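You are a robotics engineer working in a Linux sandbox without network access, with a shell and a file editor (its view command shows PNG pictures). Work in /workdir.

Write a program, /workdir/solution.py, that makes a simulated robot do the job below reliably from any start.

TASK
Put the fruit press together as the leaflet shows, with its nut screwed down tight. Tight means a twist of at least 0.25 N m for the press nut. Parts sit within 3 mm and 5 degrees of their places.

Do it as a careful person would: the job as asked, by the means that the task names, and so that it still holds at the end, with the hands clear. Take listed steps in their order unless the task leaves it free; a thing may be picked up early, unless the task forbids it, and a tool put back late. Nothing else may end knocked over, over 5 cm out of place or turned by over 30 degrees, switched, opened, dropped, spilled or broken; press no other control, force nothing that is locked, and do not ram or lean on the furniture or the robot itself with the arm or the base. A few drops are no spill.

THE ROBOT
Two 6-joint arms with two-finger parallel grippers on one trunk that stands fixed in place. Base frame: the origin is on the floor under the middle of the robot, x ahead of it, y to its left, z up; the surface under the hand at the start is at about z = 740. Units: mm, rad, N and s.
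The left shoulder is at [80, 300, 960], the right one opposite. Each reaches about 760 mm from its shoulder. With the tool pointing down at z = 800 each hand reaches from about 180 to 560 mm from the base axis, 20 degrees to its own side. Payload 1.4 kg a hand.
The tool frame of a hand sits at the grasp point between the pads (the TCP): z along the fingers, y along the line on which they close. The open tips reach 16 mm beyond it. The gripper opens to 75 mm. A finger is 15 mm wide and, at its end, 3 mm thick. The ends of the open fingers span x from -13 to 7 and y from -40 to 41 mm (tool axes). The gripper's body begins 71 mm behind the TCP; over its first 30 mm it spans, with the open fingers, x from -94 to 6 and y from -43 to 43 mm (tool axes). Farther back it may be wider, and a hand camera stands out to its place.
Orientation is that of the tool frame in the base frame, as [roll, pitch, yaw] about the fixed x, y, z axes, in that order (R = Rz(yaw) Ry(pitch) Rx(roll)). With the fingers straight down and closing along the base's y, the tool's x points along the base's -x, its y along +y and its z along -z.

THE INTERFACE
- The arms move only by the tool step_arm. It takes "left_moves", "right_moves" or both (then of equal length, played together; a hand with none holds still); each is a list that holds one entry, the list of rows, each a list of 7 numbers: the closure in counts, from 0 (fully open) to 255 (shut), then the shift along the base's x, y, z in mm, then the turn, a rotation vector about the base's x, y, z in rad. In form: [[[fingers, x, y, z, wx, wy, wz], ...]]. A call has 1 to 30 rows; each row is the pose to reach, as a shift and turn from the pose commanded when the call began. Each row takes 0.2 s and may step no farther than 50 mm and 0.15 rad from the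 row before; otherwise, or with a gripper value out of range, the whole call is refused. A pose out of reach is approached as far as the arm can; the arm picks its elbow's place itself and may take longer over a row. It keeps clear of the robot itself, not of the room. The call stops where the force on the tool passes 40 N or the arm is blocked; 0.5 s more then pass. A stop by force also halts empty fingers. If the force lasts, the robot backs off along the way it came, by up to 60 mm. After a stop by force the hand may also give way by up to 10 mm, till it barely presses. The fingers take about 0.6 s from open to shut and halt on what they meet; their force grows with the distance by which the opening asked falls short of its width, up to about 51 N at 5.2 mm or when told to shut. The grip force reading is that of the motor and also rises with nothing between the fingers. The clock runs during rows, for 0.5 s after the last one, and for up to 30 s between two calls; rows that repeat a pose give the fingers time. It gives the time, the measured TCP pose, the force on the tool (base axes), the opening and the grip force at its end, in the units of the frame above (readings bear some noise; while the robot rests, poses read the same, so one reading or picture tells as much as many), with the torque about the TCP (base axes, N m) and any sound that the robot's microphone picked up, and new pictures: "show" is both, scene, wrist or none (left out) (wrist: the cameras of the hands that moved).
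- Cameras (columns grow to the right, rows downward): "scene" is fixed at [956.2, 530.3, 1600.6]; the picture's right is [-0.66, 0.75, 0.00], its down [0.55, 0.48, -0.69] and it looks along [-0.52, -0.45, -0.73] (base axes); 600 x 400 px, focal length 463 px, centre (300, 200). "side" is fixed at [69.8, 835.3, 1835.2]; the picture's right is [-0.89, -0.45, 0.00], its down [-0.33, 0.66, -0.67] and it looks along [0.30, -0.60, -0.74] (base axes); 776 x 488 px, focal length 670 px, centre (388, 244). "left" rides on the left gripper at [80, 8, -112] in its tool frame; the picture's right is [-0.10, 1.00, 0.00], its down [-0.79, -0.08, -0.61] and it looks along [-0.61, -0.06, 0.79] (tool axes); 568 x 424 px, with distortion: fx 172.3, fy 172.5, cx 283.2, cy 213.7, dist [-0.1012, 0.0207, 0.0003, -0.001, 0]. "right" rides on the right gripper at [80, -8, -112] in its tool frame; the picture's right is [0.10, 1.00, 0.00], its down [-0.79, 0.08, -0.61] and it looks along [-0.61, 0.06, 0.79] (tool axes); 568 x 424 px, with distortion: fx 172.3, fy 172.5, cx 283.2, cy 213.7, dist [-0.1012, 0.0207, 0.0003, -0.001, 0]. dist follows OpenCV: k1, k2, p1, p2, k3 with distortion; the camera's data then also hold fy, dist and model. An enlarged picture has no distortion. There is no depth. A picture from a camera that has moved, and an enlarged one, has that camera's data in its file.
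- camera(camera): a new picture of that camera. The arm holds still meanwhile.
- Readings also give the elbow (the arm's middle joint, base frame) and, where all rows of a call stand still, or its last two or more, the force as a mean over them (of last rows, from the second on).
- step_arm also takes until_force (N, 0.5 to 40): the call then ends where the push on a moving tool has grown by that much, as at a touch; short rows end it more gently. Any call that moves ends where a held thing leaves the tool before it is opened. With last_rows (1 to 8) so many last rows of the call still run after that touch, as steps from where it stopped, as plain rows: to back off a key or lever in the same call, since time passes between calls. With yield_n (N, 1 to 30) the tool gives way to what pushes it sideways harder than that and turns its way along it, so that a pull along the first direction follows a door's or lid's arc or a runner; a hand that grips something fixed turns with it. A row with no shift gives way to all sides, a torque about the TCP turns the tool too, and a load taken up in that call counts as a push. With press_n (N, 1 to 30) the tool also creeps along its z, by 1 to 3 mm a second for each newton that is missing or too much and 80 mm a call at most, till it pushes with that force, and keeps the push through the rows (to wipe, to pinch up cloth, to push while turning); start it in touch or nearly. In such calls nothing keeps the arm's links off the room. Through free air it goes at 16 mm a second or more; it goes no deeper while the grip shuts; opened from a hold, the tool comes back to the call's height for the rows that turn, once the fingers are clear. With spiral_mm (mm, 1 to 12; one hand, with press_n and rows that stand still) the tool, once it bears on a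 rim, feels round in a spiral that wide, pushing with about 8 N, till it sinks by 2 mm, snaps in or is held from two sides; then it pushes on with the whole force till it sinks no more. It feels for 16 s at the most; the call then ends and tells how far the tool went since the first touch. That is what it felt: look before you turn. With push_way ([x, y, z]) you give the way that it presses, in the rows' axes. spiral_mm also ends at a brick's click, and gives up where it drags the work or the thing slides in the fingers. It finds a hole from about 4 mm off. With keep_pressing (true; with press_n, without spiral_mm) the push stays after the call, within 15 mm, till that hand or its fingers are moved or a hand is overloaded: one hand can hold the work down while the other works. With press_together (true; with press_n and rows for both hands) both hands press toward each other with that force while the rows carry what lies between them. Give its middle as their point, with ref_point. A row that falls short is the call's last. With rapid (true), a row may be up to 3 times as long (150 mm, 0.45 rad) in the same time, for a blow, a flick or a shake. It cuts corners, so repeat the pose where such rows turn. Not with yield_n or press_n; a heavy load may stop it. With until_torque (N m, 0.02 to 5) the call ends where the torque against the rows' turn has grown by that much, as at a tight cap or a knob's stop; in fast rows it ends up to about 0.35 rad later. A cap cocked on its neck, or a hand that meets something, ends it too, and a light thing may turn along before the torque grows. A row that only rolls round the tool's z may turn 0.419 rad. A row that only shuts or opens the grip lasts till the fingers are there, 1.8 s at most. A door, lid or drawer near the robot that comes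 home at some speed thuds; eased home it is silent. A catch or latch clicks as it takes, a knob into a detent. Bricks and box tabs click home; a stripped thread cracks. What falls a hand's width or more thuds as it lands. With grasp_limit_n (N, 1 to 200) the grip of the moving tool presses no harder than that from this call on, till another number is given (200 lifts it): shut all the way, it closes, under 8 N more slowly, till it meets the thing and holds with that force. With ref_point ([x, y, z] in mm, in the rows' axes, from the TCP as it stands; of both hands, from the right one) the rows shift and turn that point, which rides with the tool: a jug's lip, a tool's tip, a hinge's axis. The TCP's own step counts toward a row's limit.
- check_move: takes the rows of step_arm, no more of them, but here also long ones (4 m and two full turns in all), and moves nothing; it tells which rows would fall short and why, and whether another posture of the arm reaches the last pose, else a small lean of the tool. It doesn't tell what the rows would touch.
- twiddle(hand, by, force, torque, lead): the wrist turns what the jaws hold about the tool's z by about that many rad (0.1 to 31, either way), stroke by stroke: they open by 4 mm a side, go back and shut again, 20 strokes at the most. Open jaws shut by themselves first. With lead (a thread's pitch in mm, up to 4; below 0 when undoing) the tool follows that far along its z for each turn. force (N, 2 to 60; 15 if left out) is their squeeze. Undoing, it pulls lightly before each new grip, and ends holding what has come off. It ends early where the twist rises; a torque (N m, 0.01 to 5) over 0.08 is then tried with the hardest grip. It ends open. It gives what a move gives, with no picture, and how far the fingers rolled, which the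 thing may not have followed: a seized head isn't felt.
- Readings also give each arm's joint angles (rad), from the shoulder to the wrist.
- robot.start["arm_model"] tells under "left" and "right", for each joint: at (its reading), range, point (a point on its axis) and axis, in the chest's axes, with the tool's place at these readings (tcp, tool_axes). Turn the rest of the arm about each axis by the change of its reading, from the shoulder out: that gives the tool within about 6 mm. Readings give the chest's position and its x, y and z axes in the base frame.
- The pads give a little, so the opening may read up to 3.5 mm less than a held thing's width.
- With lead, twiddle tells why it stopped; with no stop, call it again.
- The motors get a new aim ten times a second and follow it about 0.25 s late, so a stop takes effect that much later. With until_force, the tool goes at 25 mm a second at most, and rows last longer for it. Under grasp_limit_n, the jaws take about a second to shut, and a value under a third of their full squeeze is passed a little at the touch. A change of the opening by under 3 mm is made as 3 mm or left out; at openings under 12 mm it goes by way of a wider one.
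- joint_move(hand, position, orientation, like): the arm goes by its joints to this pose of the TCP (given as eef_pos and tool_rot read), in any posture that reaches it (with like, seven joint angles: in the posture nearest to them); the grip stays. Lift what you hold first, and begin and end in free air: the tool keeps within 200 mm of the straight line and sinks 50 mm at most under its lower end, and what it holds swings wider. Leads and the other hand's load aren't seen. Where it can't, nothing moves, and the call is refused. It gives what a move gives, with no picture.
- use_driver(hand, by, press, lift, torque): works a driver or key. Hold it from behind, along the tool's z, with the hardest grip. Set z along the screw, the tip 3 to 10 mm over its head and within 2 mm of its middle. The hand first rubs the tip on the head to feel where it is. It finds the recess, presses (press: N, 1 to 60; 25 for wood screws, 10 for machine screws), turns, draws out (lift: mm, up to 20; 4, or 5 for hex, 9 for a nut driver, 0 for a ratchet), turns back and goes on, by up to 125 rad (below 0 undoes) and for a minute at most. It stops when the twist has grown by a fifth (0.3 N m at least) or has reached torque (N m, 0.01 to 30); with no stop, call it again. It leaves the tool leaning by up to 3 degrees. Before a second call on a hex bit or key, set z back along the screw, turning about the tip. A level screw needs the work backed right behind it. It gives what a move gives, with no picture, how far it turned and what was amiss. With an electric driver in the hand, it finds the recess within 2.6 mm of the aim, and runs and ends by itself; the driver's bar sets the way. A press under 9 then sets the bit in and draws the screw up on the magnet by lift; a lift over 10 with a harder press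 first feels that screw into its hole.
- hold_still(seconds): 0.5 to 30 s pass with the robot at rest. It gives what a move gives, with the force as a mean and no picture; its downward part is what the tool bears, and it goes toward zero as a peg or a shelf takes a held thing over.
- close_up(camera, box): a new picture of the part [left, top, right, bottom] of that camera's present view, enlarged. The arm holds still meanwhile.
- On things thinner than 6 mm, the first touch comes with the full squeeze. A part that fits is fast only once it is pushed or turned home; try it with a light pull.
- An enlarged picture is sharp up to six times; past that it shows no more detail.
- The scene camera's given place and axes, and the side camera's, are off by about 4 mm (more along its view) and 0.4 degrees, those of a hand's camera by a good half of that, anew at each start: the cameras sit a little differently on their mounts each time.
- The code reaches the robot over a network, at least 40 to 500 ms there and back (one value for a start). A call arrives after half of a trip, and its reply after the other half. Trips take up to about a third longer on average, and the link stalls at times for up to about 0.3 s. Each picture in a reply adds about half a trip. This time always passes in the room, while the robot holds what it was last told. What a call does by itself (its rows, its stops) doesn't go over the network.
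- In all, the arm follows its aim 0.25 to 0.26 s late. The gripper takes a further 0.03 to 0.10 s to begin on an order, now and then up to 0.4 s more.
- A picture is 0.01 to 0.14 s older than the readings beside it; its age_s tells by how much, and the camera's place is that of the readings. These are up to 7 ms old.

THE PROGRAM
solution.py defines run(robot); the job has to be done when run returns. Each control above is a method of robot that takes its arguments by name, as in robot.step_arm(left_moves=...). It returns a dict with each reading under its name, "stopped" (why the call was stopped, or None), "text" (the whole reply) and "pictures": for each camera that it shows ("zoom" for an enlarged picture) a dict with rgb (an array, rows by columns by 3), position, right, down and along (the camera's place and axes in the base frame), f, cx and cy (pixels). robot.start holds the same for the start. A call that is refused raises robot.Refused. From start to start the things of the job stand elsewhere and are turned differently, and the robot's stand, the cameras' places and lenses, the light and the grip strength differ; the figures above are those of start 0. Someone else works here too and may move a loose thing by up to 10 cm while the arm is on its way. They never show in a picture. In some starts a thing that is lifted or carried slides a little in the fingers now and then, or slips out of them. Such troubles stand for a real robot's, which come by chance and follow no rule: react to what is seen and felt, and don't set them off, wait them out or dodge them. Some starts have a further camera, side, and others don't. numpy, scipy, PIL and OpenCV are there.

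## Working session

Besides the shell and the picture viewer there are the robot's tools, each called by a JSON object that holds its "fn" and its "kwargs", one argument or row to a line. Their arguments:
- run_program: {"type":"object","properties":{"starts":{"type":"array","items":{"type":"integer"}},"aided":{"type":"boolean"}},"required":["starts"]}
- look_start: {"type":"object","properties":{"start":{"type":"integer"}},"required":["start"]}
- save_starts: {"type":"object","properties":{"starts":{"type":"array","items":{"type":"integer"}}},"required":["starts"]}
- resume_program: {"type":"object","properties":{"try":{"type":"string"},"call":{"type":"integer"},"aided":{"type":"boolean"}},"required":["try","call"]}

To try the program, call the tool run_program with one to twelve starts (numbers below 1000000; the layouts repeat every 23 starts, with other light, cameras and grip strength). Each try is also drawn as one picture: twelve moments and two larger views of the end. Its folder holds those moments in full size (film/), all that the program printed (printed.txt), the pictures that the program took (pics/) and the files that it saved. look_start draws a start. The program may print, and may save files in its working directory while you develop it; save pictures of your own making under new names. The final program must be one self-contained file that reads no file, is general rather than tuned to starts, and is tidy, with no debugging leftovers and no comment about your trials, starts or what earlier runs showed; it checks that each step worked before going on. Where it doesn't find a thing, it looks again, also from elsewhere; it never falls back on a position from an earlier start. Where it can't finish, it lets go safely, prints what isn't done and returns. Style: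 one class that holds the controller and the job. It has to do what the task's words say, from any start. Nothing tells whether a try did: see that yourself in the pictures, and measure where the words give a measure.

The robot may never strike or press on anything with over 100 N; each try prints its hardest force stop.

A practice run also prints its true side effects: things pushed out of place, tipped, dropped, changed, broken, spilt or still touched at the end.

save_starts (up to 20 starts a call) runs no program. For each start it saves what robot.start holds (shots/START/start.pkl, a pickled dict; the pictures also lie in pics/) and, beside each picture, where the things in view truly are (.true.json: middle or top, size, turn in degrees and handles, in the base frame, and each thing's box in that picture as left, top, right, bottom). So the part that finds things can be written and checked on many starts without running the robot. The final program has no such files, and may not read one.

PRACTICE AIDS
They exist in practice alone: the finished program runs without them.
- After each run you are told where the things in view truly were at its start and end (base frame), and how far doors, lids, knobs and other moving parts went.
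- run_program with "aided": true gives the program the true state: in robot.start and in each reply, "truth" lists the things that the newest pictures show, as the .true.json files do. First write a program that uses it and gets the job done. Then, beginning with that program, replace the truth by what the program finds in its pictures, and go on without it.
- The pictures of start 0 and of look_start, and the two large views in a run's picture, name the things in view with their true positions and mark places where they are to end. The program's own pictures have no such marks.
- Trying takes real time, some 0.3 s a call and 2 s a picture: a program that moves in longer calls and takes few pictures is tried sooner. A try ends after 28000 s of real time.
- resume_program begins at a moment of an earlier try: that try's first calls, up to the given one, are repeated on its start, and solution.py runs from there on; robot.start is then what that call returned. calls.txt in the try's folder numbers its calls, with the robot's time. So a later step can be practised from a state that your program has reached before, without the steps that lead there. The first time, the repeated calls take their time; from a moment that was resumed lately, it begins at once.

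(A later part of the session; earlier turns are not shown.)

```bash
cd /workdir && sed -n 1,330p src/f_job.py
```

```text
    def survey(self):
        """Finds the stands and all loose parts, on either side of the press."""
        area = self.work_area(7)
        local = apply(inv(self.base.pose), area)
        sides = [local[:, 1] >= 0, local[:, 1] < 0]
        for hand in list(self.working):
            self.park(hand)
        sights = [([self.look('scene', np.vstack([area[side], area[side] + 100 * UP]))], area[side]) for side in sides]
        wanted = [[loaded(*STANDS[0], 2), 2], [BLOCK, 2], [PLATE, 2], [loaded(*STANDS[1], 2), 1], [NUT, 1], [COLLAR, 1],
                  [HOOP, 1]]
        for zone, slant, swing in ((local[:, 0] < 90, 0.3, 0), (local[:, 0] > -50, 0.6, 0), (local[:, 0] < 0, 0.3, 0.6),
                                   (local[:, 0] > -150, 0.5, -0.6)):
            for (views, places), side in zip(sights, sides):
                views.append(self.view_from_above(self.nearest_hand(places), area[side & zone], slant, swing))
            for views, _ in sights:
                views[0].camera = self.camera_pose('scene', self.errors)
            for entry in wanted:
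                part, count = entry
                for T in self.find(part, sights, count) if count else ():
                    entry[1] -= 1
                    for piece, place in getattr(part, 'pieces', [(part, np.eye(4))]):
                        self.add(piece, T @ place)
            if not any(count for _, count in wanted):
                self.bench = np.vstack([apply(thing.pose, thing.part.skin) for thing in self.things])
                return
        raise RuntimeError('not to be found: ' + ', '.join(part.name for part, count in wanted if count))

    def make_out(self, thing, views, places, guesses):
        """Seeks a thing in the views: at the guesses, resting on the bench, or tumbled. Tells whether it is found."""
        part, others = self.with_contents(thing), self.shapes(thing, *self.contents(thing))
        gauge = colour_gauge(views, others)

        def judged(T, spread, bonus=0.0):
            found = fit(views, part.shape, T, centred(spread, T[:3, :3] @ part.middle), others)
            score = found.support * found.count / (found.count + 10) + bonus
            score += 0.3 * gauge(apply(found.pose, part.core), part.core_looks)
            score -= 0.06 * sum(len(distinct(part, [found.pose, S], 2)) == 1 for S in thing.refuted)
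            return score - 0.3 * (not may_rest(part, found.pose, others)), found.pose

        resting = [T for rest in part.rests for T in search(views, part, rest, places, 4)]
        options = [judged(T, doubt(2.5, 1.5, 0.015, 0.05), 0.04) for T in [*guesses, *resting]]
        options += [judged(T, doubt(7, 3, 0.1, 0.1)) for T in guesses]
        options += [judged(T, doubt(3, 3, 0.08, 0.08)) for T in search_tumbled(gauge, part, places, 8)]
        # The likeliest poses may be the true one tilted or turned over.
        for T in distinct(part, [T for _, T in sorted(options, key=by_score, reverse=True)], 2):
            overturned = T @ pose(part.middle, HALF_TURNS) @ pose(-part.middle)
            options += [judged(S, doubt(2, 2, 0.2, 0.2)) for S in distinct(part, overturned, 4)]
        score, T = max(options, key=by_score)
        if score > SURE and may_rest(part, T, others):
            self.relocate(thing, T)
        return not thing.lost

    def hunt(self, thing, place):
        """Looks for a thing that isn't where it should be: from several sides, ever farther around, then all over."""
        area = self.work_area(5)
        distances = np.linalg.norm((area - apply(thing.pose, thing.part.middle))[:, :2], axis=1)
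        sides = apply(inv(self.base.pose), area)[:, 1]
        for zone in (distances < distances.min() + 140, distances < distances.min() + 280, sides > 0, sides < 0):
            places, views = area[zone], []
            points = np.vstack([places, places + 140 * UP])
            for slant, swing in ((0.55, 0.8), (0.55, -0.8), (0.25, 0)):
                views.append(self.view_from_above(self.nearest_hand(places), points, slant, swing))
                if swing <= 0:
                    views.append(self.look('scene', points))
                    guesses = [thing.pose, self.base.pose @ place, *self.free_slots(thing)]
                    if self.make_out(thing, views, places, guesses):
                        return
        raise RuntimeError(f'the {thing.part.name} is lost')

    def audit(self):
        """Looks over the blocks or staves that stand free in the press. One that has left its place is loose again."""
        placed = [thing for thing in self.things if thing.placed]
        part, points = STEPS[len(placed) - 1][0], apply(self.base.pose, drum(105, 0, SPINDLE_TOP).corners[0])
        if part is BLOCK or part is STAVE:
            views = [self.view_from_above(self.nearest_hand(points), points, 0.55, swing) for swing in (0.8, -0.8)]
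            views.append(self.look('scene', points))
            for thing in [thing for thing in placed if thing.part is part]:
                others = self.shapes(thing)
                found = fit(views, part.shape, thing.pose, doubt(1.5, 1, 0.015, 0.02), others)
                colour = colour_gauge(views, others)(apply(found.pose, part.core), part.core_looks)
                if found.support + colour < 0.5 or np.linalg.norm(apart(part, found.pose, thing.pose)[:3]) > 4.5:
                    thing.placed, thing.lost = False, True

    # ---- planning

    def ease(self, hand, ways, opening, obstacles):
        """How easily a hand passes each of many ways (stops x ways x tool pose); 0 where it can't."""
        postures, rise, balls = self.posture_for(hand, ways), ways[0, :, 2], gripper_balls(opening)
        spare = self.room(hand, postures).min(0)
        downward = (np.abs(rise[:, 1]) < (0.75 if opening else 1)) & (rise[:, 2] < -0.1)
        clear = np.where((spare > 0.03) & downward, 5.0, -1.0)
        for q, way in zip(postures, ways):
            fine = clear > -0.5
            gap = clearance(*arm_balls(hand, q[fine], way[fine], balls), obstacles, 5, 4)
            clear[fine] = np.minimum(clear[fine], gap)
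        return (1.5 + np.minimum(spare / 0.2, 1) + 0.3 * clear) * (clear > -0.5)

    def rate(self, part, poses, tools, openings, stops, obstacles, wanted):
        """For each hand and wanted grip on a part: its merit (0 where it won't do) in the best of the poses, and that
        pose. stops() gives the poses that the tool has to pass on its way to where it grips."""
        merit, wanted = np.zeros((len(poses), 2, len(tools))), np.broadcast_to(wanted, (2, len(tools)))
        for side, hand in enumerate(SIDE):
            for opening in np.unique(openings[wanted[side]]):
                where, grip = np.nonzero(np.tile(wanted[side] & (openings == opening), (len(poses), 1)))
                ease = self.ease(hand, np.array(stops(poses[where] @ tools[grip], grip)), opening, obstacles)
                merit[where, side, grip] = np.maximum(ease - part.grips.costs[grip] / 2, 0.1) * (ease > 0)
        return SimpleNamespace(merit=merit.max(0), poses=poses[merit.argmax(0)])

    def ways_to_take(self, thing, T, wanted=True, giver=()):
        """Rates the grips by which to take a thing from a pose. giver: the arm that holds it out, as obstacles."""
        grips, obstacles = thing.part.grips, self.obstacles(thing) + list(giver)
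        if thing.failures and self.in_press(thing) and T is thing.pose:
            obstacles[0] = BASE.shape, self.base.pose

        def stops(tools, grip):
            return [over(tools, height, grips.axial[grip] | bool(giver)) for height in (0, 20, HOVER)]

        return self.rate(thing.part, T @ thing.part.likes, grips.comes, grips.spans, stops, obstacles, wanted)

    def ways_to_leave(self, thing, poses, shifts, wanted=True):
        """Rates the grips by which to leave a thing in any of the poses. shifts: the stops on its way there."""
        part = thing.part
        ways = self.rate(part, np.vstack([T @ turned(part.fits) for T in poses]), part.grips.holds,
                         np.minimum(part.grips.widths + GAP_TO_LEAVE, 75),
                         lambda tools, _: [tools, *shifted(tools, shifts[:, None])], self.obstacles(thing), wanted)
        ways.shifts = shifts
        return ways

    def ways_to_place(self, thing, place):
        T = self.base.pose @ place
        return self.ways_to_leave(thing, [T], thing.part.approach @ T[:3, :3].T)

    def best_plan(self, thing, takes, leaves):
        """The best hand and grip that serve both to take a thing and to leave it. Grips that have failed count less."""
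        grips = thing.part.grips
        merits = np.sqrt(takes.merit * leaves.merit) * [[1.03 if hand in self.working else 1] for hand in SIDE]
        for failed in thing.failures:
            merits[failed.side, grips.comes[:, :3, 2] @ failed.come[:3, 2] > 0.97] *= 0.85
        side, grip = np.unravel_index(merits.argmax(), merits.shape)
        return SimpleNamespace(thing=thing, side=side, hand=list(SIDE)[side], grip=grip, merit=merits.max(),
                               come=grips.comes[grip], start=takes.poses[side, grip], shifts=leaves.shifts,
                               end=inv(self.base.pose) @ leaves.poses[side, grip],
                               final=False, nudge=False, onward=None)

    def free_slots(self, thing):
        return [T for _, T, inside in self.slots(thing.part) if inside in (None, thing)]

    def inland(self, points):
        """How far points lie within the area in which the things stood at the start, which is safe from the edges."""
        outline = cv2.convexHull(self.bench[:, :2].astype(np.float32))
        return np.array([cv2.pointPolygonTest(outline, tuple(point[:2]), True) for point in points])

    def bench_places(self, centre):
        places = level(centre[:2] + np.mgrid[-315:316:35, -315:316:35].reshape(2, -1).T, BENCH_Z)
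        return places[self.inland(places) > 25]

    def free_spots(self, thing, rests, most):
        """Poses in which a thing may rest on the bench for a while, in a mixed order that favours the near ones."""
        part, here = thing.part, apply(thing.pose, thing.part.middle)
        yaws = np.arange(0, 2 * np.pi / part.turns, np.pi / 6)
        poses = np.reshape([standing(*p, yaw) @ rest for p, yaw, rest in product(self.bench_places(here), yaws, rests)],
                           (-1, 4, 4))
        poses = poses[leeway(part, poses, self.obstacles(thing)) > 12]
        order = np.linalg.norm(poses[:, :2, 3] - here[:2], axis=1) * self.chance.uniform(0.2, 1, len(poses))
        return list(poses[np.argsort(order)[:most]])

    def relay_spots(self, thing):
        """Where a thing may wait for the next grip: poses in the stands and on the bench, each with its approach."""
        part, slots = thing.part, self.free_slots(thing)
        rests = part.rests[1 if slots else 0:None if is_fallen(thing) else 1]
        return [(T, part.approach) for T in slots] + [(T, SET_DOWN) for T in self.free_spots(thing, rests, 300)]

    def air_spots(self, thing):
        """Poses in any attitude over the bench, off the press, where a thing may pass from hand to hand."""
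        places = self.bench_places(np.array([400.0, 0.0]))
        places = places[np.linalg.norm(places - self.base.pose[:3, 3], axis=1) > 150]
        places = places[np.argsort(np.hypot(places[:, 0], 1.5 * places[:, 1]))[:20]] + 170 * UP
        R = Rotation.random(400, random_state=self.chance).as_matrix()
        return [(T, HAND_OVER) for T in pose(self.chance.choice(places, len(R)) - R @ thing.part.middle, R)]

    def relay(self, direct, takes, leaves, spots):
        """A plan that brings a thing to a spot where a hand can take it on from, if that beats the direct plan."""
        thing, grips = direct.thing, direct.thing.part.grips
        best, merit = direct, 1.15 * direct.merit
        utmost = 2 * np.sqrt(min(takes.merit.max(), leaves.merit.max()))
        for count, (T, shifts) in enumerate(spots):
            if merit >= min(GOOD + 0.8 - count / 60, 0.88 * utmost) and (merit > 0 or utmost == 0):
                break
            first = self.best_plan(thing, takes, self.ways_to_leave(thing, [T], shifts, takes.merit > 0))
            if first.merit > merit:
                T, wanted, giver = self.base.pose @ first.end, leaves.merit > 0, ()
                if shifts is HAND_OVER:
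                    tool, opening = T @ grips.holds[first.grip], grips.widths[first.grip] + 4
                    giver = arm_obstacles(first.hand, self.posture_for(first.hand, tool), tool, opening)
                    wanted[first.side] = wanted[:, (grips.comes != grips.holds).any((1, 2))] = False
                onward = self.best_plan(thing, self.ways_to_take(thing, T, wanted, giver), leaves)
                wrists = [SIDE[hand] * apply(grip, -TCP_FROM_WRIST)[1] for hand, grip in (
                    (first.hand, T @ grips.holds[first.grip]), (onward.hand, onward.start @ onward.come))]
                if onward.merit > merit and (not giver or sum(wrists) > 120):
                    best, merit = first, min(first.merit, onward.merit)
                    best.merit, best.onward = merit, onward if giver else None
        return best

    def plan_for(self, thing, takes, place):
        """The next move that brings a thing to a place, or nearer to that; its merit is 0 if there is none."""
        leaves = self.ways_to_place(thing, place)
        plan = self.best_plan(thing, takes, leaves)
        plan.final = True
        plan.nudge = thing.part.slides and self.sits(thing, place, 8)
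        if plan.merit < GOOD and not plan.nudge:
            plan = self.relay(plan, takes, leaves, self.relay_spots(thing))
        if plan.merit < GOOD and is_fallen(thing):
            plan = self.relay(plan, takes, leaves, self.air_spots(thing))
            if plan.onward:
                plan.onward.final = True
        if plan.merit == 0 and is_fallen(thing):
            slots = self.free_slots(thing)
            upright = slots or self.free_spots(thing, thing.part.rests[:1], 12) or [thing.pose]
            leaves = self.ways_to_leave(thing, upright, thing.part.approach if slots else SET_DOWN)
            plan = self.best_plan(thing, takes, leaves)
            for spots in (self.air_spots, self.relay_spots):
                if plan.merit == 0:
                    plan = self.relay(plan, takes, leaves, spots(thing))
        return plan

    def choose(self, loose, places):
        """A plan to bring one of the loose things to the first of the places, such that the other places find things
        too. A thing that has given trouble goes first."""
        takes = [self.ways_to_take(thing, thing.pose) for thing in loose]
        leaves = [self.ways_to_place(loose[0], place) for place in places]
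        merits = np.array([[self.best_plan(*pair, leave).merit for pair in zip(loose, takes)] for leave in leaves])
        merits[0] = 2 * merits[0] + [20 * bool(thing.failures) for thing in loose]
        merits[0, linear_sum_assignment(merits, maximize=True)[1][0]] = np.inf
        for index in np.argsort(-merits[0])[:3]:
            plan = self.plan_for(loose[index], takes[index], places[0])
            if plan.merit > 0:
                return plan
        stuck = loose[merits[0].argmax()]
        if stuck.failures:
            self.shove(stuck)
        stuck.lost = True
        raise RuntimeError(f'no hand could bring the {stuck.part.name} to its place from where it was')

    def shoves(self, thing):
        """Ways to push a thing over the bench with shut fingers. The more grips it then offers, and the nearer it
        lies, the greater their merit."""
        part, obstacles = thing.part, self.obstacles(thing)
        yaws, leans, rolls = np.mgrid[-0.6:0.7:0.6, 0:1.3:0.15, -1.4:1.5:0.7].reshape(3, -1)
        for (tip, way, poses), hand in product(strokes(part, thing.pose), SIDE):
            middles = (poses @ pose(part.middle))[:, :3, 3]
            clear, inland = leeway(part, poses, obstacles), self.inland(middles)
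            free = (np.minimum.accumulate(clear) > min(clear[0] - 2, 4)) & (clear > 4)
            free &= inland > min(inland[0] - 15, 20)
            R = tool_turn(bearing_of(hand, tip) + yaws, leans) @ about(2, rolls)
            starts = pose(tip - R @ TIP + np.outer(np.abs(R[:, 2]) @ [7, 3.3, 1.3], UP), R)
            coming = self.ease(hand, np.array([starts, shifted(starts, HOVER * UP)]), 0, self.obstacles())
            for k in range(3, len(poses), 2):
                shifts = np.outer(np.linspace(0, RUN_UP + 10 * k, 4)[1:], way)
                if free[k] and coming.any():
                    ease = np.minimum(coming, self.ease(hand, shifted(starts, shifts[:, None]), 0, obstacles))
                    if ease.any():
                        merit = (np.log1p(self.ways_to_take(thing, poses[k]).merit.sum()) + 0.5 * ease.max()
                                 - np.linalg.norm(middles[k] - SHOULDER[hand]) / 100 + self.chance.uniform(0, 0.5))
                        yield SimpleNamespace(merit=merit, hand=hand, start=starts[ease.argmax()], shift=shifts[-1],
                                              end=poses[k])

    # ---- handling

    def locate(self, hand, thing):
        """Measures where a thing is, from over it. A stand that holds it is easier to make out, and comes first."""
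        skin, spread = apply(thing.pose, thing.part.skin), doubt(4, 1.5, 0.03 if thing.failures else 0.01, 0.06)
        if self.arms[OTHER[hand]].held:
            spread = doubt(4, 4, 0.05, 0.05)
        if self.in_press(thing):
            views, spread = self.look_at_press(hand, skin), doubt(2, 2, 0.03, 0.04)
        else:
            views = [self.look(hand, np.vstack([skin + shift for shift in 14 * np.vstack([np.eye(3), -np.eye(3)])]))]
        needed = FOUND
        for stand in [stand for stand, _, inside in self.slots(thing.part) if inside is thing]:
            found = fit(views, self.with_contents(stand).shape, stand.pose, doubt(4, 1.5, 0.005, 0.03),
                        self.shapes(stand, *self.contents(stand)))
            if found.support < 0.85 * FOUND:
                stand.lost = True
                raise RuntimeError(f'the {stand.part.name} is not where it was')
            self.relocate(stand, found.pose)
            spread, needed = (doubt(1.5, 0.3, 0.015, 0.03), 0.25) if thing.moved else (doubt(0.3, 0.3, 0.004, 0.01), 0)
        found = fit(views, thing.part.shape, thing.pose, spread, self.shapes(thing))
        if thing.failures and needed == FOUND and found.support < SURE:
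            spread = centred(doubt(4, 2, 0.12, 0.12), thing.pose[:3, :3] @ thing.part.middle)
            tilted = fit(views, thing.part.shape, thing.pose, spread, self.shapes(thing))
            found = tilted if tilted.support > found.support + 0.1 else found
        if found.support < needed and found.count > 15:
            thing.lost, thing.refuted = True, (*thing.refuted, thing.pose)
            raise RuntimeError(f'the {thing.part.name} is not where it was')
        thing.pose = found.pose

    def take(self, plan):
        """Grips a thing. Takes it over if the other hand holds it out; else lifts it, unless it is to be nudged."""
        hand, thing, arm, grips = plan.hand, plan.thing, self.arms[plan.hand], plan.thing.part.grips
        shallow, offered = pose((thing.part.drop + 1.5) * plan.nudge * UP), self.arms[OTHER[hand]].held is thing
        thing.pose, arm.axial = likeness(thing.part, thing.pose, plan.start), grips.axial[plan.grip] or offered
        self.set_fingers(hand, grips.spans[plan.grip])
        self.travel(hand, over(thing.pose @ plan.come, HOVER, arm.axial))
        self.locate(hand, thing)
        T = thing.pose @ shallow @ plan.come
        self.servo(hand, over(T, HOVER - 8, arm.axial), PAD, 3)
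        self.glide(hand, over(T, 3, arm.axial))
        thing.lost = thing.moved = True
        if not self.servo(hand, T, PAD, 1.5):
            raise RuntimeError(f'the fingers do not get around the {thing.part.name}')
        if apply(T, FINGERTIP)[:, 2].min() < BENCH_Z + 4 and thing.part is STRAINER:
            self.glide(hand, shifted(T, -4 * UP), free=False)
        self.move_fingers(hand, 0)
        width = grips.widths[plan.grip]
        if not max(width - 4.5, 1) < arm.opening < width + 3:
            raise RuntimeError(f'the fingers missed the {thing.part.name}')
        # Closing centres the part and squares it to the pads; the rest of the tool's miss stays in the hold.
        miss = offset(inv(T @ pose(PAD)) @ self.tool(hand) @ pose(PAD), np.eye(4)) * [1, 0, 1, 0, 1, 0]
        arm.hold = pose(PAD) @ inv(twist(np.eye(4), miss)) @ inv(shallow @ grips.holds[plan.grip] @ pose(PAD))
        arm.held, arm.first_hold, arm.width, arm.plan, thing.lost = thing, arm.hold, arm.opening, plan, False
        if offered:
            self.leave(OTHER[hand], axial=True)
            self.park(OTHER[hand])
        elif not plan.nudge:
            skins = apply(thing.pose, thing.part.skin) + np.arange(2, LIFT + 1, 2)[:, None, None] * UP
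            headroom = clearance(skins, np.zeros(skins.shape[1]), [(BASE.solid, self.base.pose)])
            tight = headroom < np.minimum(headroom[0] - 1, 1.9)
            rise = max(2 * tight.argmax() - 3, 4) if tight.any() and not self.in_press(thing) else LIFT
            self.glide(hand, over(self.tool(hand), rise, arm.axial), 8)
        arm.axial = False
```

```bash
cd /workdir && sed -n 330,640p src/f_job.py
```

```text
        arm.axial = False

    def shove(self, thing):
        """Pushes a thing that no hand can grip to a better spot, if there is a way to."""
        shove = max(self.shoves(thing), key=lambda shove: shove.merit, default=None)
        if shove:
            hand, planned = shove.hand, apply(thing.pose, thing.part.middle)
            self.set_fingers(hand, 0)
            self.travel(hand, shifted(shove.start, HOVER * UP))
            self.locate(hand, thing)
            T = shifted(shove.start, apply(thing.pose, thing.part.middle) - planned)
            thing.pose, thing.lost = shove.end, True
            self.servo(hand, shifted(T, 4 * UP), TIP, 2)
            self.glide(hand, T, free=False)
            self.glide(hand, shifted(T, shove.shift), 6, free=False)
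            self.glide(hand, shifted(self.tool(hand), HOVER * UP - 12 * unit(shove.shift)), free=False)

    def examine_hold(self, hand, wary):
        """Measures how the held thing lies in the fingers. If wary, it believes only a slide that is plain to see."""
        arm, thing = self.arms[hand], self.arms[hand].held
        points = apply(thing.pose, thing.part.skin)
        views = self.look_at_press(hand, points) if self.in_press(thing) else [self.look(hand, points)]
        T, lever = self.tool(hand), np.eye(6)
        lever[:3, 3:] = np.cross(arm.first_hold[:3, 3] - PAD, np.eye(3))
        arm.hold, best = arm.first_hold, FOUND
        for slide, swing in (thing.part.give, (3.5, 0.07), (8, 0.2)):
            spread = np.kron(np.eye(2), T[:3, :3]) @ lever * [slide, 0.5, slide, 0.008, swing, 0.015]
            found = fit(views, thing.part.shape, T @ arm.first_hold, spread @ spread.T, self.shapes(thing))
            if found.support > best:
                arm.hold = inv(T) @ found.pose
            best = max(best, found.support + (0.1 if wary else 0.02), SURE * wary)
        self.move_held(hand)

    def jiggle(self, hand, T, radius, force):
        """Presses down and feels round in a spiral, out to that radius and back."""
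        turns = np.arange(0, 3 + radius / 2, 1 / 7)[1:]
        radii = radius * np.minimum(turns / (turns[-1] - 0.5), 2 * (turns[-1] - turns))
        circle = about(2, 2 * np.pi * turns)[..., 0] * radii[:, None]
        self.follow(hand, self.posture_for(hand, shifted(T, circle)), push=-force * UP, free=False)

    def lower(self, hand, target, height):
        """Lowers the held thing from that height into its guides. Tells whether it went home."""
        arm, searches = self.arms[hand], [(3, 3), (6.5, 3), (4, 7)]
        T = target @ inv(arm.hold)

        def miss():
            return (arm.held.pose - target)[:3, 3]

        home = max(0.25 * height, 3)
        for stage in [height - 11, -3] if height > 15 else [-3]:
            self.glide(hand, shifted(T, stage * UP), 5, free=False)
            while miss()[2] > max(stage + 3, home) and searches:
                self.jiggle(hand, shifted(T, (miss()[2] - 2) * UP), *searches.pop(0))
        return miss()[2] < home + 1 and np.hypot(*miss()[:2]) < 9

    def leave(self, hand, axial=False):
        """Eases the arm, opens the fingers and draws them up clear of the thing, or back along their length."""
        arm = self.arms[hand]
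        self.follow(hand, [self.posture(hand)], free=False)
        depth = apply(arm.held.pose, arm.held.part.skin)[:, 2].max() - apply(self.tool(hand), FINGERTIP)[:, 2].min()
        arm.held, arm.axial = None, axial
        self.move_fingers(hand, max(arm.opening + GAP_TO_LEAVE + 2, 13))
        self.glide(hand, over(self.tool(hand), HOVER if axial else max(LIFT, 1.25 * depth), axial))
        arm.axial = False

    def put(self, plan):
        """Brings the held thing to the plan's end and leaves it there."""
        hand, arm, thing = plan.hand, self.arms[plan.hand], plan.thing
        drop = thing.part.drop * (plan.final and not plan.nudge)

        def end(shift):
            return shifted(self.base.pose @ plan.end, shift)

        def servo(shift, tolerance):
            self.servo(hand, end(shift) @ inv(arm.hold), arm.hold[:3, 3], tolerance)

        if not plan.nudge:
            self.travel(hand, end(plan.shifts[0]) @ inv(arm.hold))
            for wary in (True, False, True):
                self.examine_hold(hand, wary)
                servo(plan.shifts[-1] + 4 * UP, 2.5)
                servo(plan.shifts[-1], 1.0)
                if plan.shifts is SET_DOWN:
                    self.glide(hand, end(-4 * UP) @ inv(arm.hold), 5, free=False)
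                    break
                if self.lower(hand, end(drop * UP), plan.shifts[-1][2] - drop):
                    break
                self.glide(hand, end(plan.shifts[-1] + 8 * UP) @ inv(arm.hold), free=False)
            else:
                raise RuntimeError(f'the {thing.part.name} does not go into its place')
        if plan.final and thing.part.slides:
            servo(max(thing.pose[2, 3] - end(0 * UP)[2, 3], drop) * UP, 1.2)
        thing.lost = True
        self.leave(hand)
        thing.pose = end(0 * UP)
        if plan.final:
            views = self.look_at_press(hand, apply(thing.pose, thing.part.skin))
            found = fit(views, thing.part.shape, end(0 * UP), doubt(2, 1.5, 0.02, 0.03), self.shapes(thing))
            thing.pose, thing.lost = found.pose, found.support < 0.5
        else:
            thing.lost = False

    def carry_out(self, plan):
        self.take(plan)
        if plan.onward:
            self.travel(plan.hand, self.base.pose @ plan.end @ inv(self.arms[plan.hand].hold))
            self.take(plan.onward)
        self.put(plan.onward or plan)

    def sits(self, thing, place, play):
        """Whether a thing is in a place, give or take that play in the plane. The nut may be on its way down."""
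        miss = apart(thing.part, thing.pose, self.base.pose @ place)
        turn = np.linalg.norm(miss[3:] if thing.part.fits < 10 else tilt_of(thing.pose))
        lowest = NUT_SEAT - place[2, 3] - 3 if thing.part is NUT else -3
        return np.hypot(*miss[:2]) < play and lowest < miss[2] < 3 + (thing.part is NUT) and turn < 0.05 + play / 100

    def unload(self, failed):
        """Sets down what a hand still holds after its plan has failed: in a stand, or else on the bench."""
        thing, part, slots = failed.thing, failed.thing.part, self.free_slots(failed.thing)
        wanted = np.zeros((2, len(part.grips.costs)), bool)
        wanted[failed.side, failed.grip] = True
        options = [(self.free_spots(thing, [rest], 100), SET_DOWN) for rest in part.rests[::-1 if slots else 1]]
        for poses, shifts in [(slots if failed.final else [], part.approach)] + options:
            ways = poses and self.ways_to_leave(thing, poses, shifts, wanted)
            if ways and ways.merit.any():
                self.arms[failed.hand].plan = self.best_plan(thing, ways, ways)
                return self.put(self.arms[failed.hand].plan)
        raise RuntimeError(f'there is no room to set the {part.name} down')

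    def free_hands(self):
        """Draws the working hands out of their trouble, and empties them."""
        for hand in sorted(self.working, key=lambda hand: bool(self.arms[hand].held)):
            arm = self.arms[hand]
            if not arm.held:
                self.move_fingers(hand, arm.opening + GAP_TO_LEAVE + 2)
            arm.bias = np.zeros(6)
            self.find_aim(hand)
            self.glide(hand, over(self.tool(hand), 10 if arm.held else LIFT, arm.axial), free=False)
            if arm.held:
                self.unload(arm.plan)

    # ---- screwing the nut down

    def crank_poses(self, hand, nut, lean, angles, rise=0.0):
        """The tool with its fingertips at the nut's bar, by those angles round from the side away from the hand."""
        centre = np.r_[self.base.pose[:2, 3], nut.pose[2, 3] + BAR_HEIGHT - 8 + rise]
        bearing = bearing_of(hand, centre)
        R = tool_turn(bearing + 0.35 * (np.minimum(angles, np.pi) - np.pi / 2), lean)
        return pose(centre + CRANK_RADIUS * about(2, bearing + angles)[..., 0] - R @ TIP, R)

    def crank_angle(self, hand):
        """How far round the spindle the fingertips truly are."""
        centre = self.base.pose[:3, 3]
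        way = apply(self.tool(hand), TIP) - centre
        return (np.arctan2(way[1], way[0]) - bearing_of(hand, centre) + 0.8) % (2 * np.pi) - 0.8

    def choose_crank(self, nut):
        """The hand and the lean that serve best to push the bar round."""
        balls, obstacles = gripper_balls(0), self.obstacles(nut) + [(drum(17, 0, 41), nut.pose)]

        def merit(hand, lean):
            angles = np.linspace(0.35, 4.5, 15)
            tools = np.vstack([self.crank_poses(hand, nut, lean, angles, rise) for rise in (-4, 30)])
            clear = clearance(placed_balls(tools, balls), balls[:, 3], obstacles).min()
            return min(self.spare(hand, tools).min() / 0.2, 1) + min(clear / 5, 1) - 0.5 * lean

        return max(product(SIDE, np.arange(0.6, 1.25, 0.05)), key=lambda option: merit(*option))

    def strain(self, hand, nut, lean):
        """Leans the fingertips on the bar harder and harder. Gives the twist that it stands, or 0 if it turns on."""
        for share in (0.5, 0.8, 1, 1):
            angle = self.crank_angle(hand)
            way = about(2, bearing_of(hand, self.base.pose[:3, 3]) + angle - np.pi / 2)[:, 0]
            self.follow(hand, self.posture_for(hand, self.crank_poses(hand, nut, lean, np.full(2, angle))),
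                        push=share * TWIST / CRANK_RADIUS * way, free=False)
            if angle - self.crank_angle(hand) > 0.3:
                return 0.0
        return -self.arms[hand].force @ way * CRANK_RADIUS if angle - self.crank_angle(hand) < 0.06 else 0.0

    def crank(self, hand, nut, lean):
        """Pushes the bar on by about half a turn, or till the nut is tight. Gives the twist that it has stood."""
        def sweep(angles, rise=0.0):
            return self.posture_for(hand, self.crank_poses(hand, nut, lean, angles, rise))

        angle = (yaw_of(nut.pose) - bearing_of(hand, nut.pose[:3, 3]) - 0.8) % np.pi + 1.4
        self.travel(hand, self.crank_poses(hand, nut, lean, angle, 32))
        self.glide(hand, self.crank_poses(hand, nut, lean, angle))
        step = 0.7 if nut.pose[2, 3] < BENCH_Z + NUT_SEAT + 3 else 2.0
        borne = 0.0
        while angle > 0.4 and borne < TIGHT:
            start, angle = angle, max(angle - step, 0.35)
            self.follow(hand, sweep(np.linspace(start, angle, int((start - angle) / 0.25) + 2)[1:]), free=False)
            if self.crank_angle(hand) > angle + 0.3:
                borne = self.strain(hand, nut, lean)
                angle = self.crank_angle(hand)
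        angle = self.crank_angle(hand) + 0.15
        self.follow(hand, [sweep(angle)] * 2 + [sweep(angle, rise) for rise in (11, 22, 32)], free=False)
        return borne

    def look_at_nut(self, hand, nut):
        """Measures the height of the nut on the spindle and the turn of its bar."""
        centre = np.r_[self.base.pose[:2, 3], nut.pose[2, 3]]
        views = self.look_at_press(hand, centre + drum(62, -5, 45).corners[0])
        others = self.shapes(nut)
        seen = [[(view, thinned(visible_edges(view, NUT.shape, T, others), 150)) for view in views]
                for T in pose(centre) @ turned(48)[:24]]
        turn = np.argmax([sum(agreement(view, e, e.uv[None], 4)[0] for view, e in both if len(e.uv)) for both in seen])
        found = fit(views, NUT.shape, standing(*centre, turn * np.pi / 24), doubt(1, 2, 0.02, 0.1), others)
        nut.pose = found.pose
        if found.support < FOUND or np.linalg.norm(nut.pose[:2, 3] - centre[:2]) > 4 or tilt_of(nut.pose) > 0.12:
            nut.lost = True
            raise RuntimeError('the nut is not on the spindle')

    def tighten(self, nut):
        """Cranks the nut down till it has twice stood the full twist."""
        hand, lean = self.choose_crank(nut)
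        self.travel(hand, self.crank_poses(hand, nut, lean, np.pi / 2, 45))
        self.move_fingers(hand, 0)
        self.look_at_nut(hand, nut)
        proofs = 0
        for _ in range(24):
            borne = self.crank(hand, nut, lean)
            proofs = proofs + 1 if borne >= TIGHT else 0
            self.look_at_nut(hand, nut)
            if proofs >= 2 and nut.pose[2, 3] < BENCH_Z + NUT_SEAT + 3:
                print(f'the nut stands a twist of {borne / 1000:.2f} N m')
                return
        raise RuntimeError('the nut does not come tight')

    # ---- the job

    def prepare(self):
        """Finds the press, calibrates both arms by it, and finds the parts."""
        for hand in SIDE:
            self.find_aim(hand)
            self.follow(hand, np.linspace(self.posture(hand), self.posture(hand) - [0, 0.25, 0, 0, 0, 0], 5)[1:])
            self.park(hand)
        self.find_base()
        for hand in SIDE:
            self.calibrate(hand)
            self.learn_fingers(hand)
        self.survey()

    def open_steps(self):
        """The steps of the leaflet that are still to be done."""
        return [(part, place) for part, place in STEPS
                if not any(thing.placed and thing.part is part and self.sits(thing, place, 8) for thing in self.things)]

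    def do_step(self):
        """Brings a part to its place in the first open step of the leaflet, and sees that it sits there."""
        troubles, troubled = 0, False
        for attempt in range(20):
            plan = None
            try:
                if troubled:
                    self.free_hands()
                    self.audit()
                troubled = False
                part, place = self.open_steps()[0]
                for thing in self.things:
                    if thing.lost:
                        self.hunt(thing, place)
                loose = [thing for thing in self.things if thing.part is part and not thing.placed]
                for thing in loose:
                    if self.sits(thing, place, min(2.2 + 0.2 * attempt, 3)):
                        if part is NUT:
                            self.tighten(thing)
                        thing.placed = True
                        return
                plan = self.choose(loose, [place for other, place in self.open_steps() if other is part])
                self.carry_out(plan)
            except self.troubles as trouble:
                troubles, troubled = troubles + 1, True
                if troubles > 8:
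                    raise
                print(f'{trouble}; trying again')
            if plan and (troubled or plan.final):
                plan.thing.failures += (plan,)
        raise RuntimeError('a part does not stay in its place')

    def assemble(self):
        """Does the job as far as it can, tells what is left undone, and clears the hands away."""
        try:
            self.prepare()
            for _ in range(2 * len(STEPS)):
                if self.open_steps():
                    self.do_step()
        except self.troubles as trouble:
            print(trouble)
        undone = ', '.join(dict.fromkeys(part.name for part, _ in self.open_steps()))
        print(f'not done: {undone}' if undone else 'the press is put together')
        for _ in range(3):
            with suppress(*self.troubles):
                if undone:
                    self.free_hands()
                for hand in list(self.working):
                    self.park(hand)
                return


def run(robot):
    PressAssembler(robot).assemble()
```

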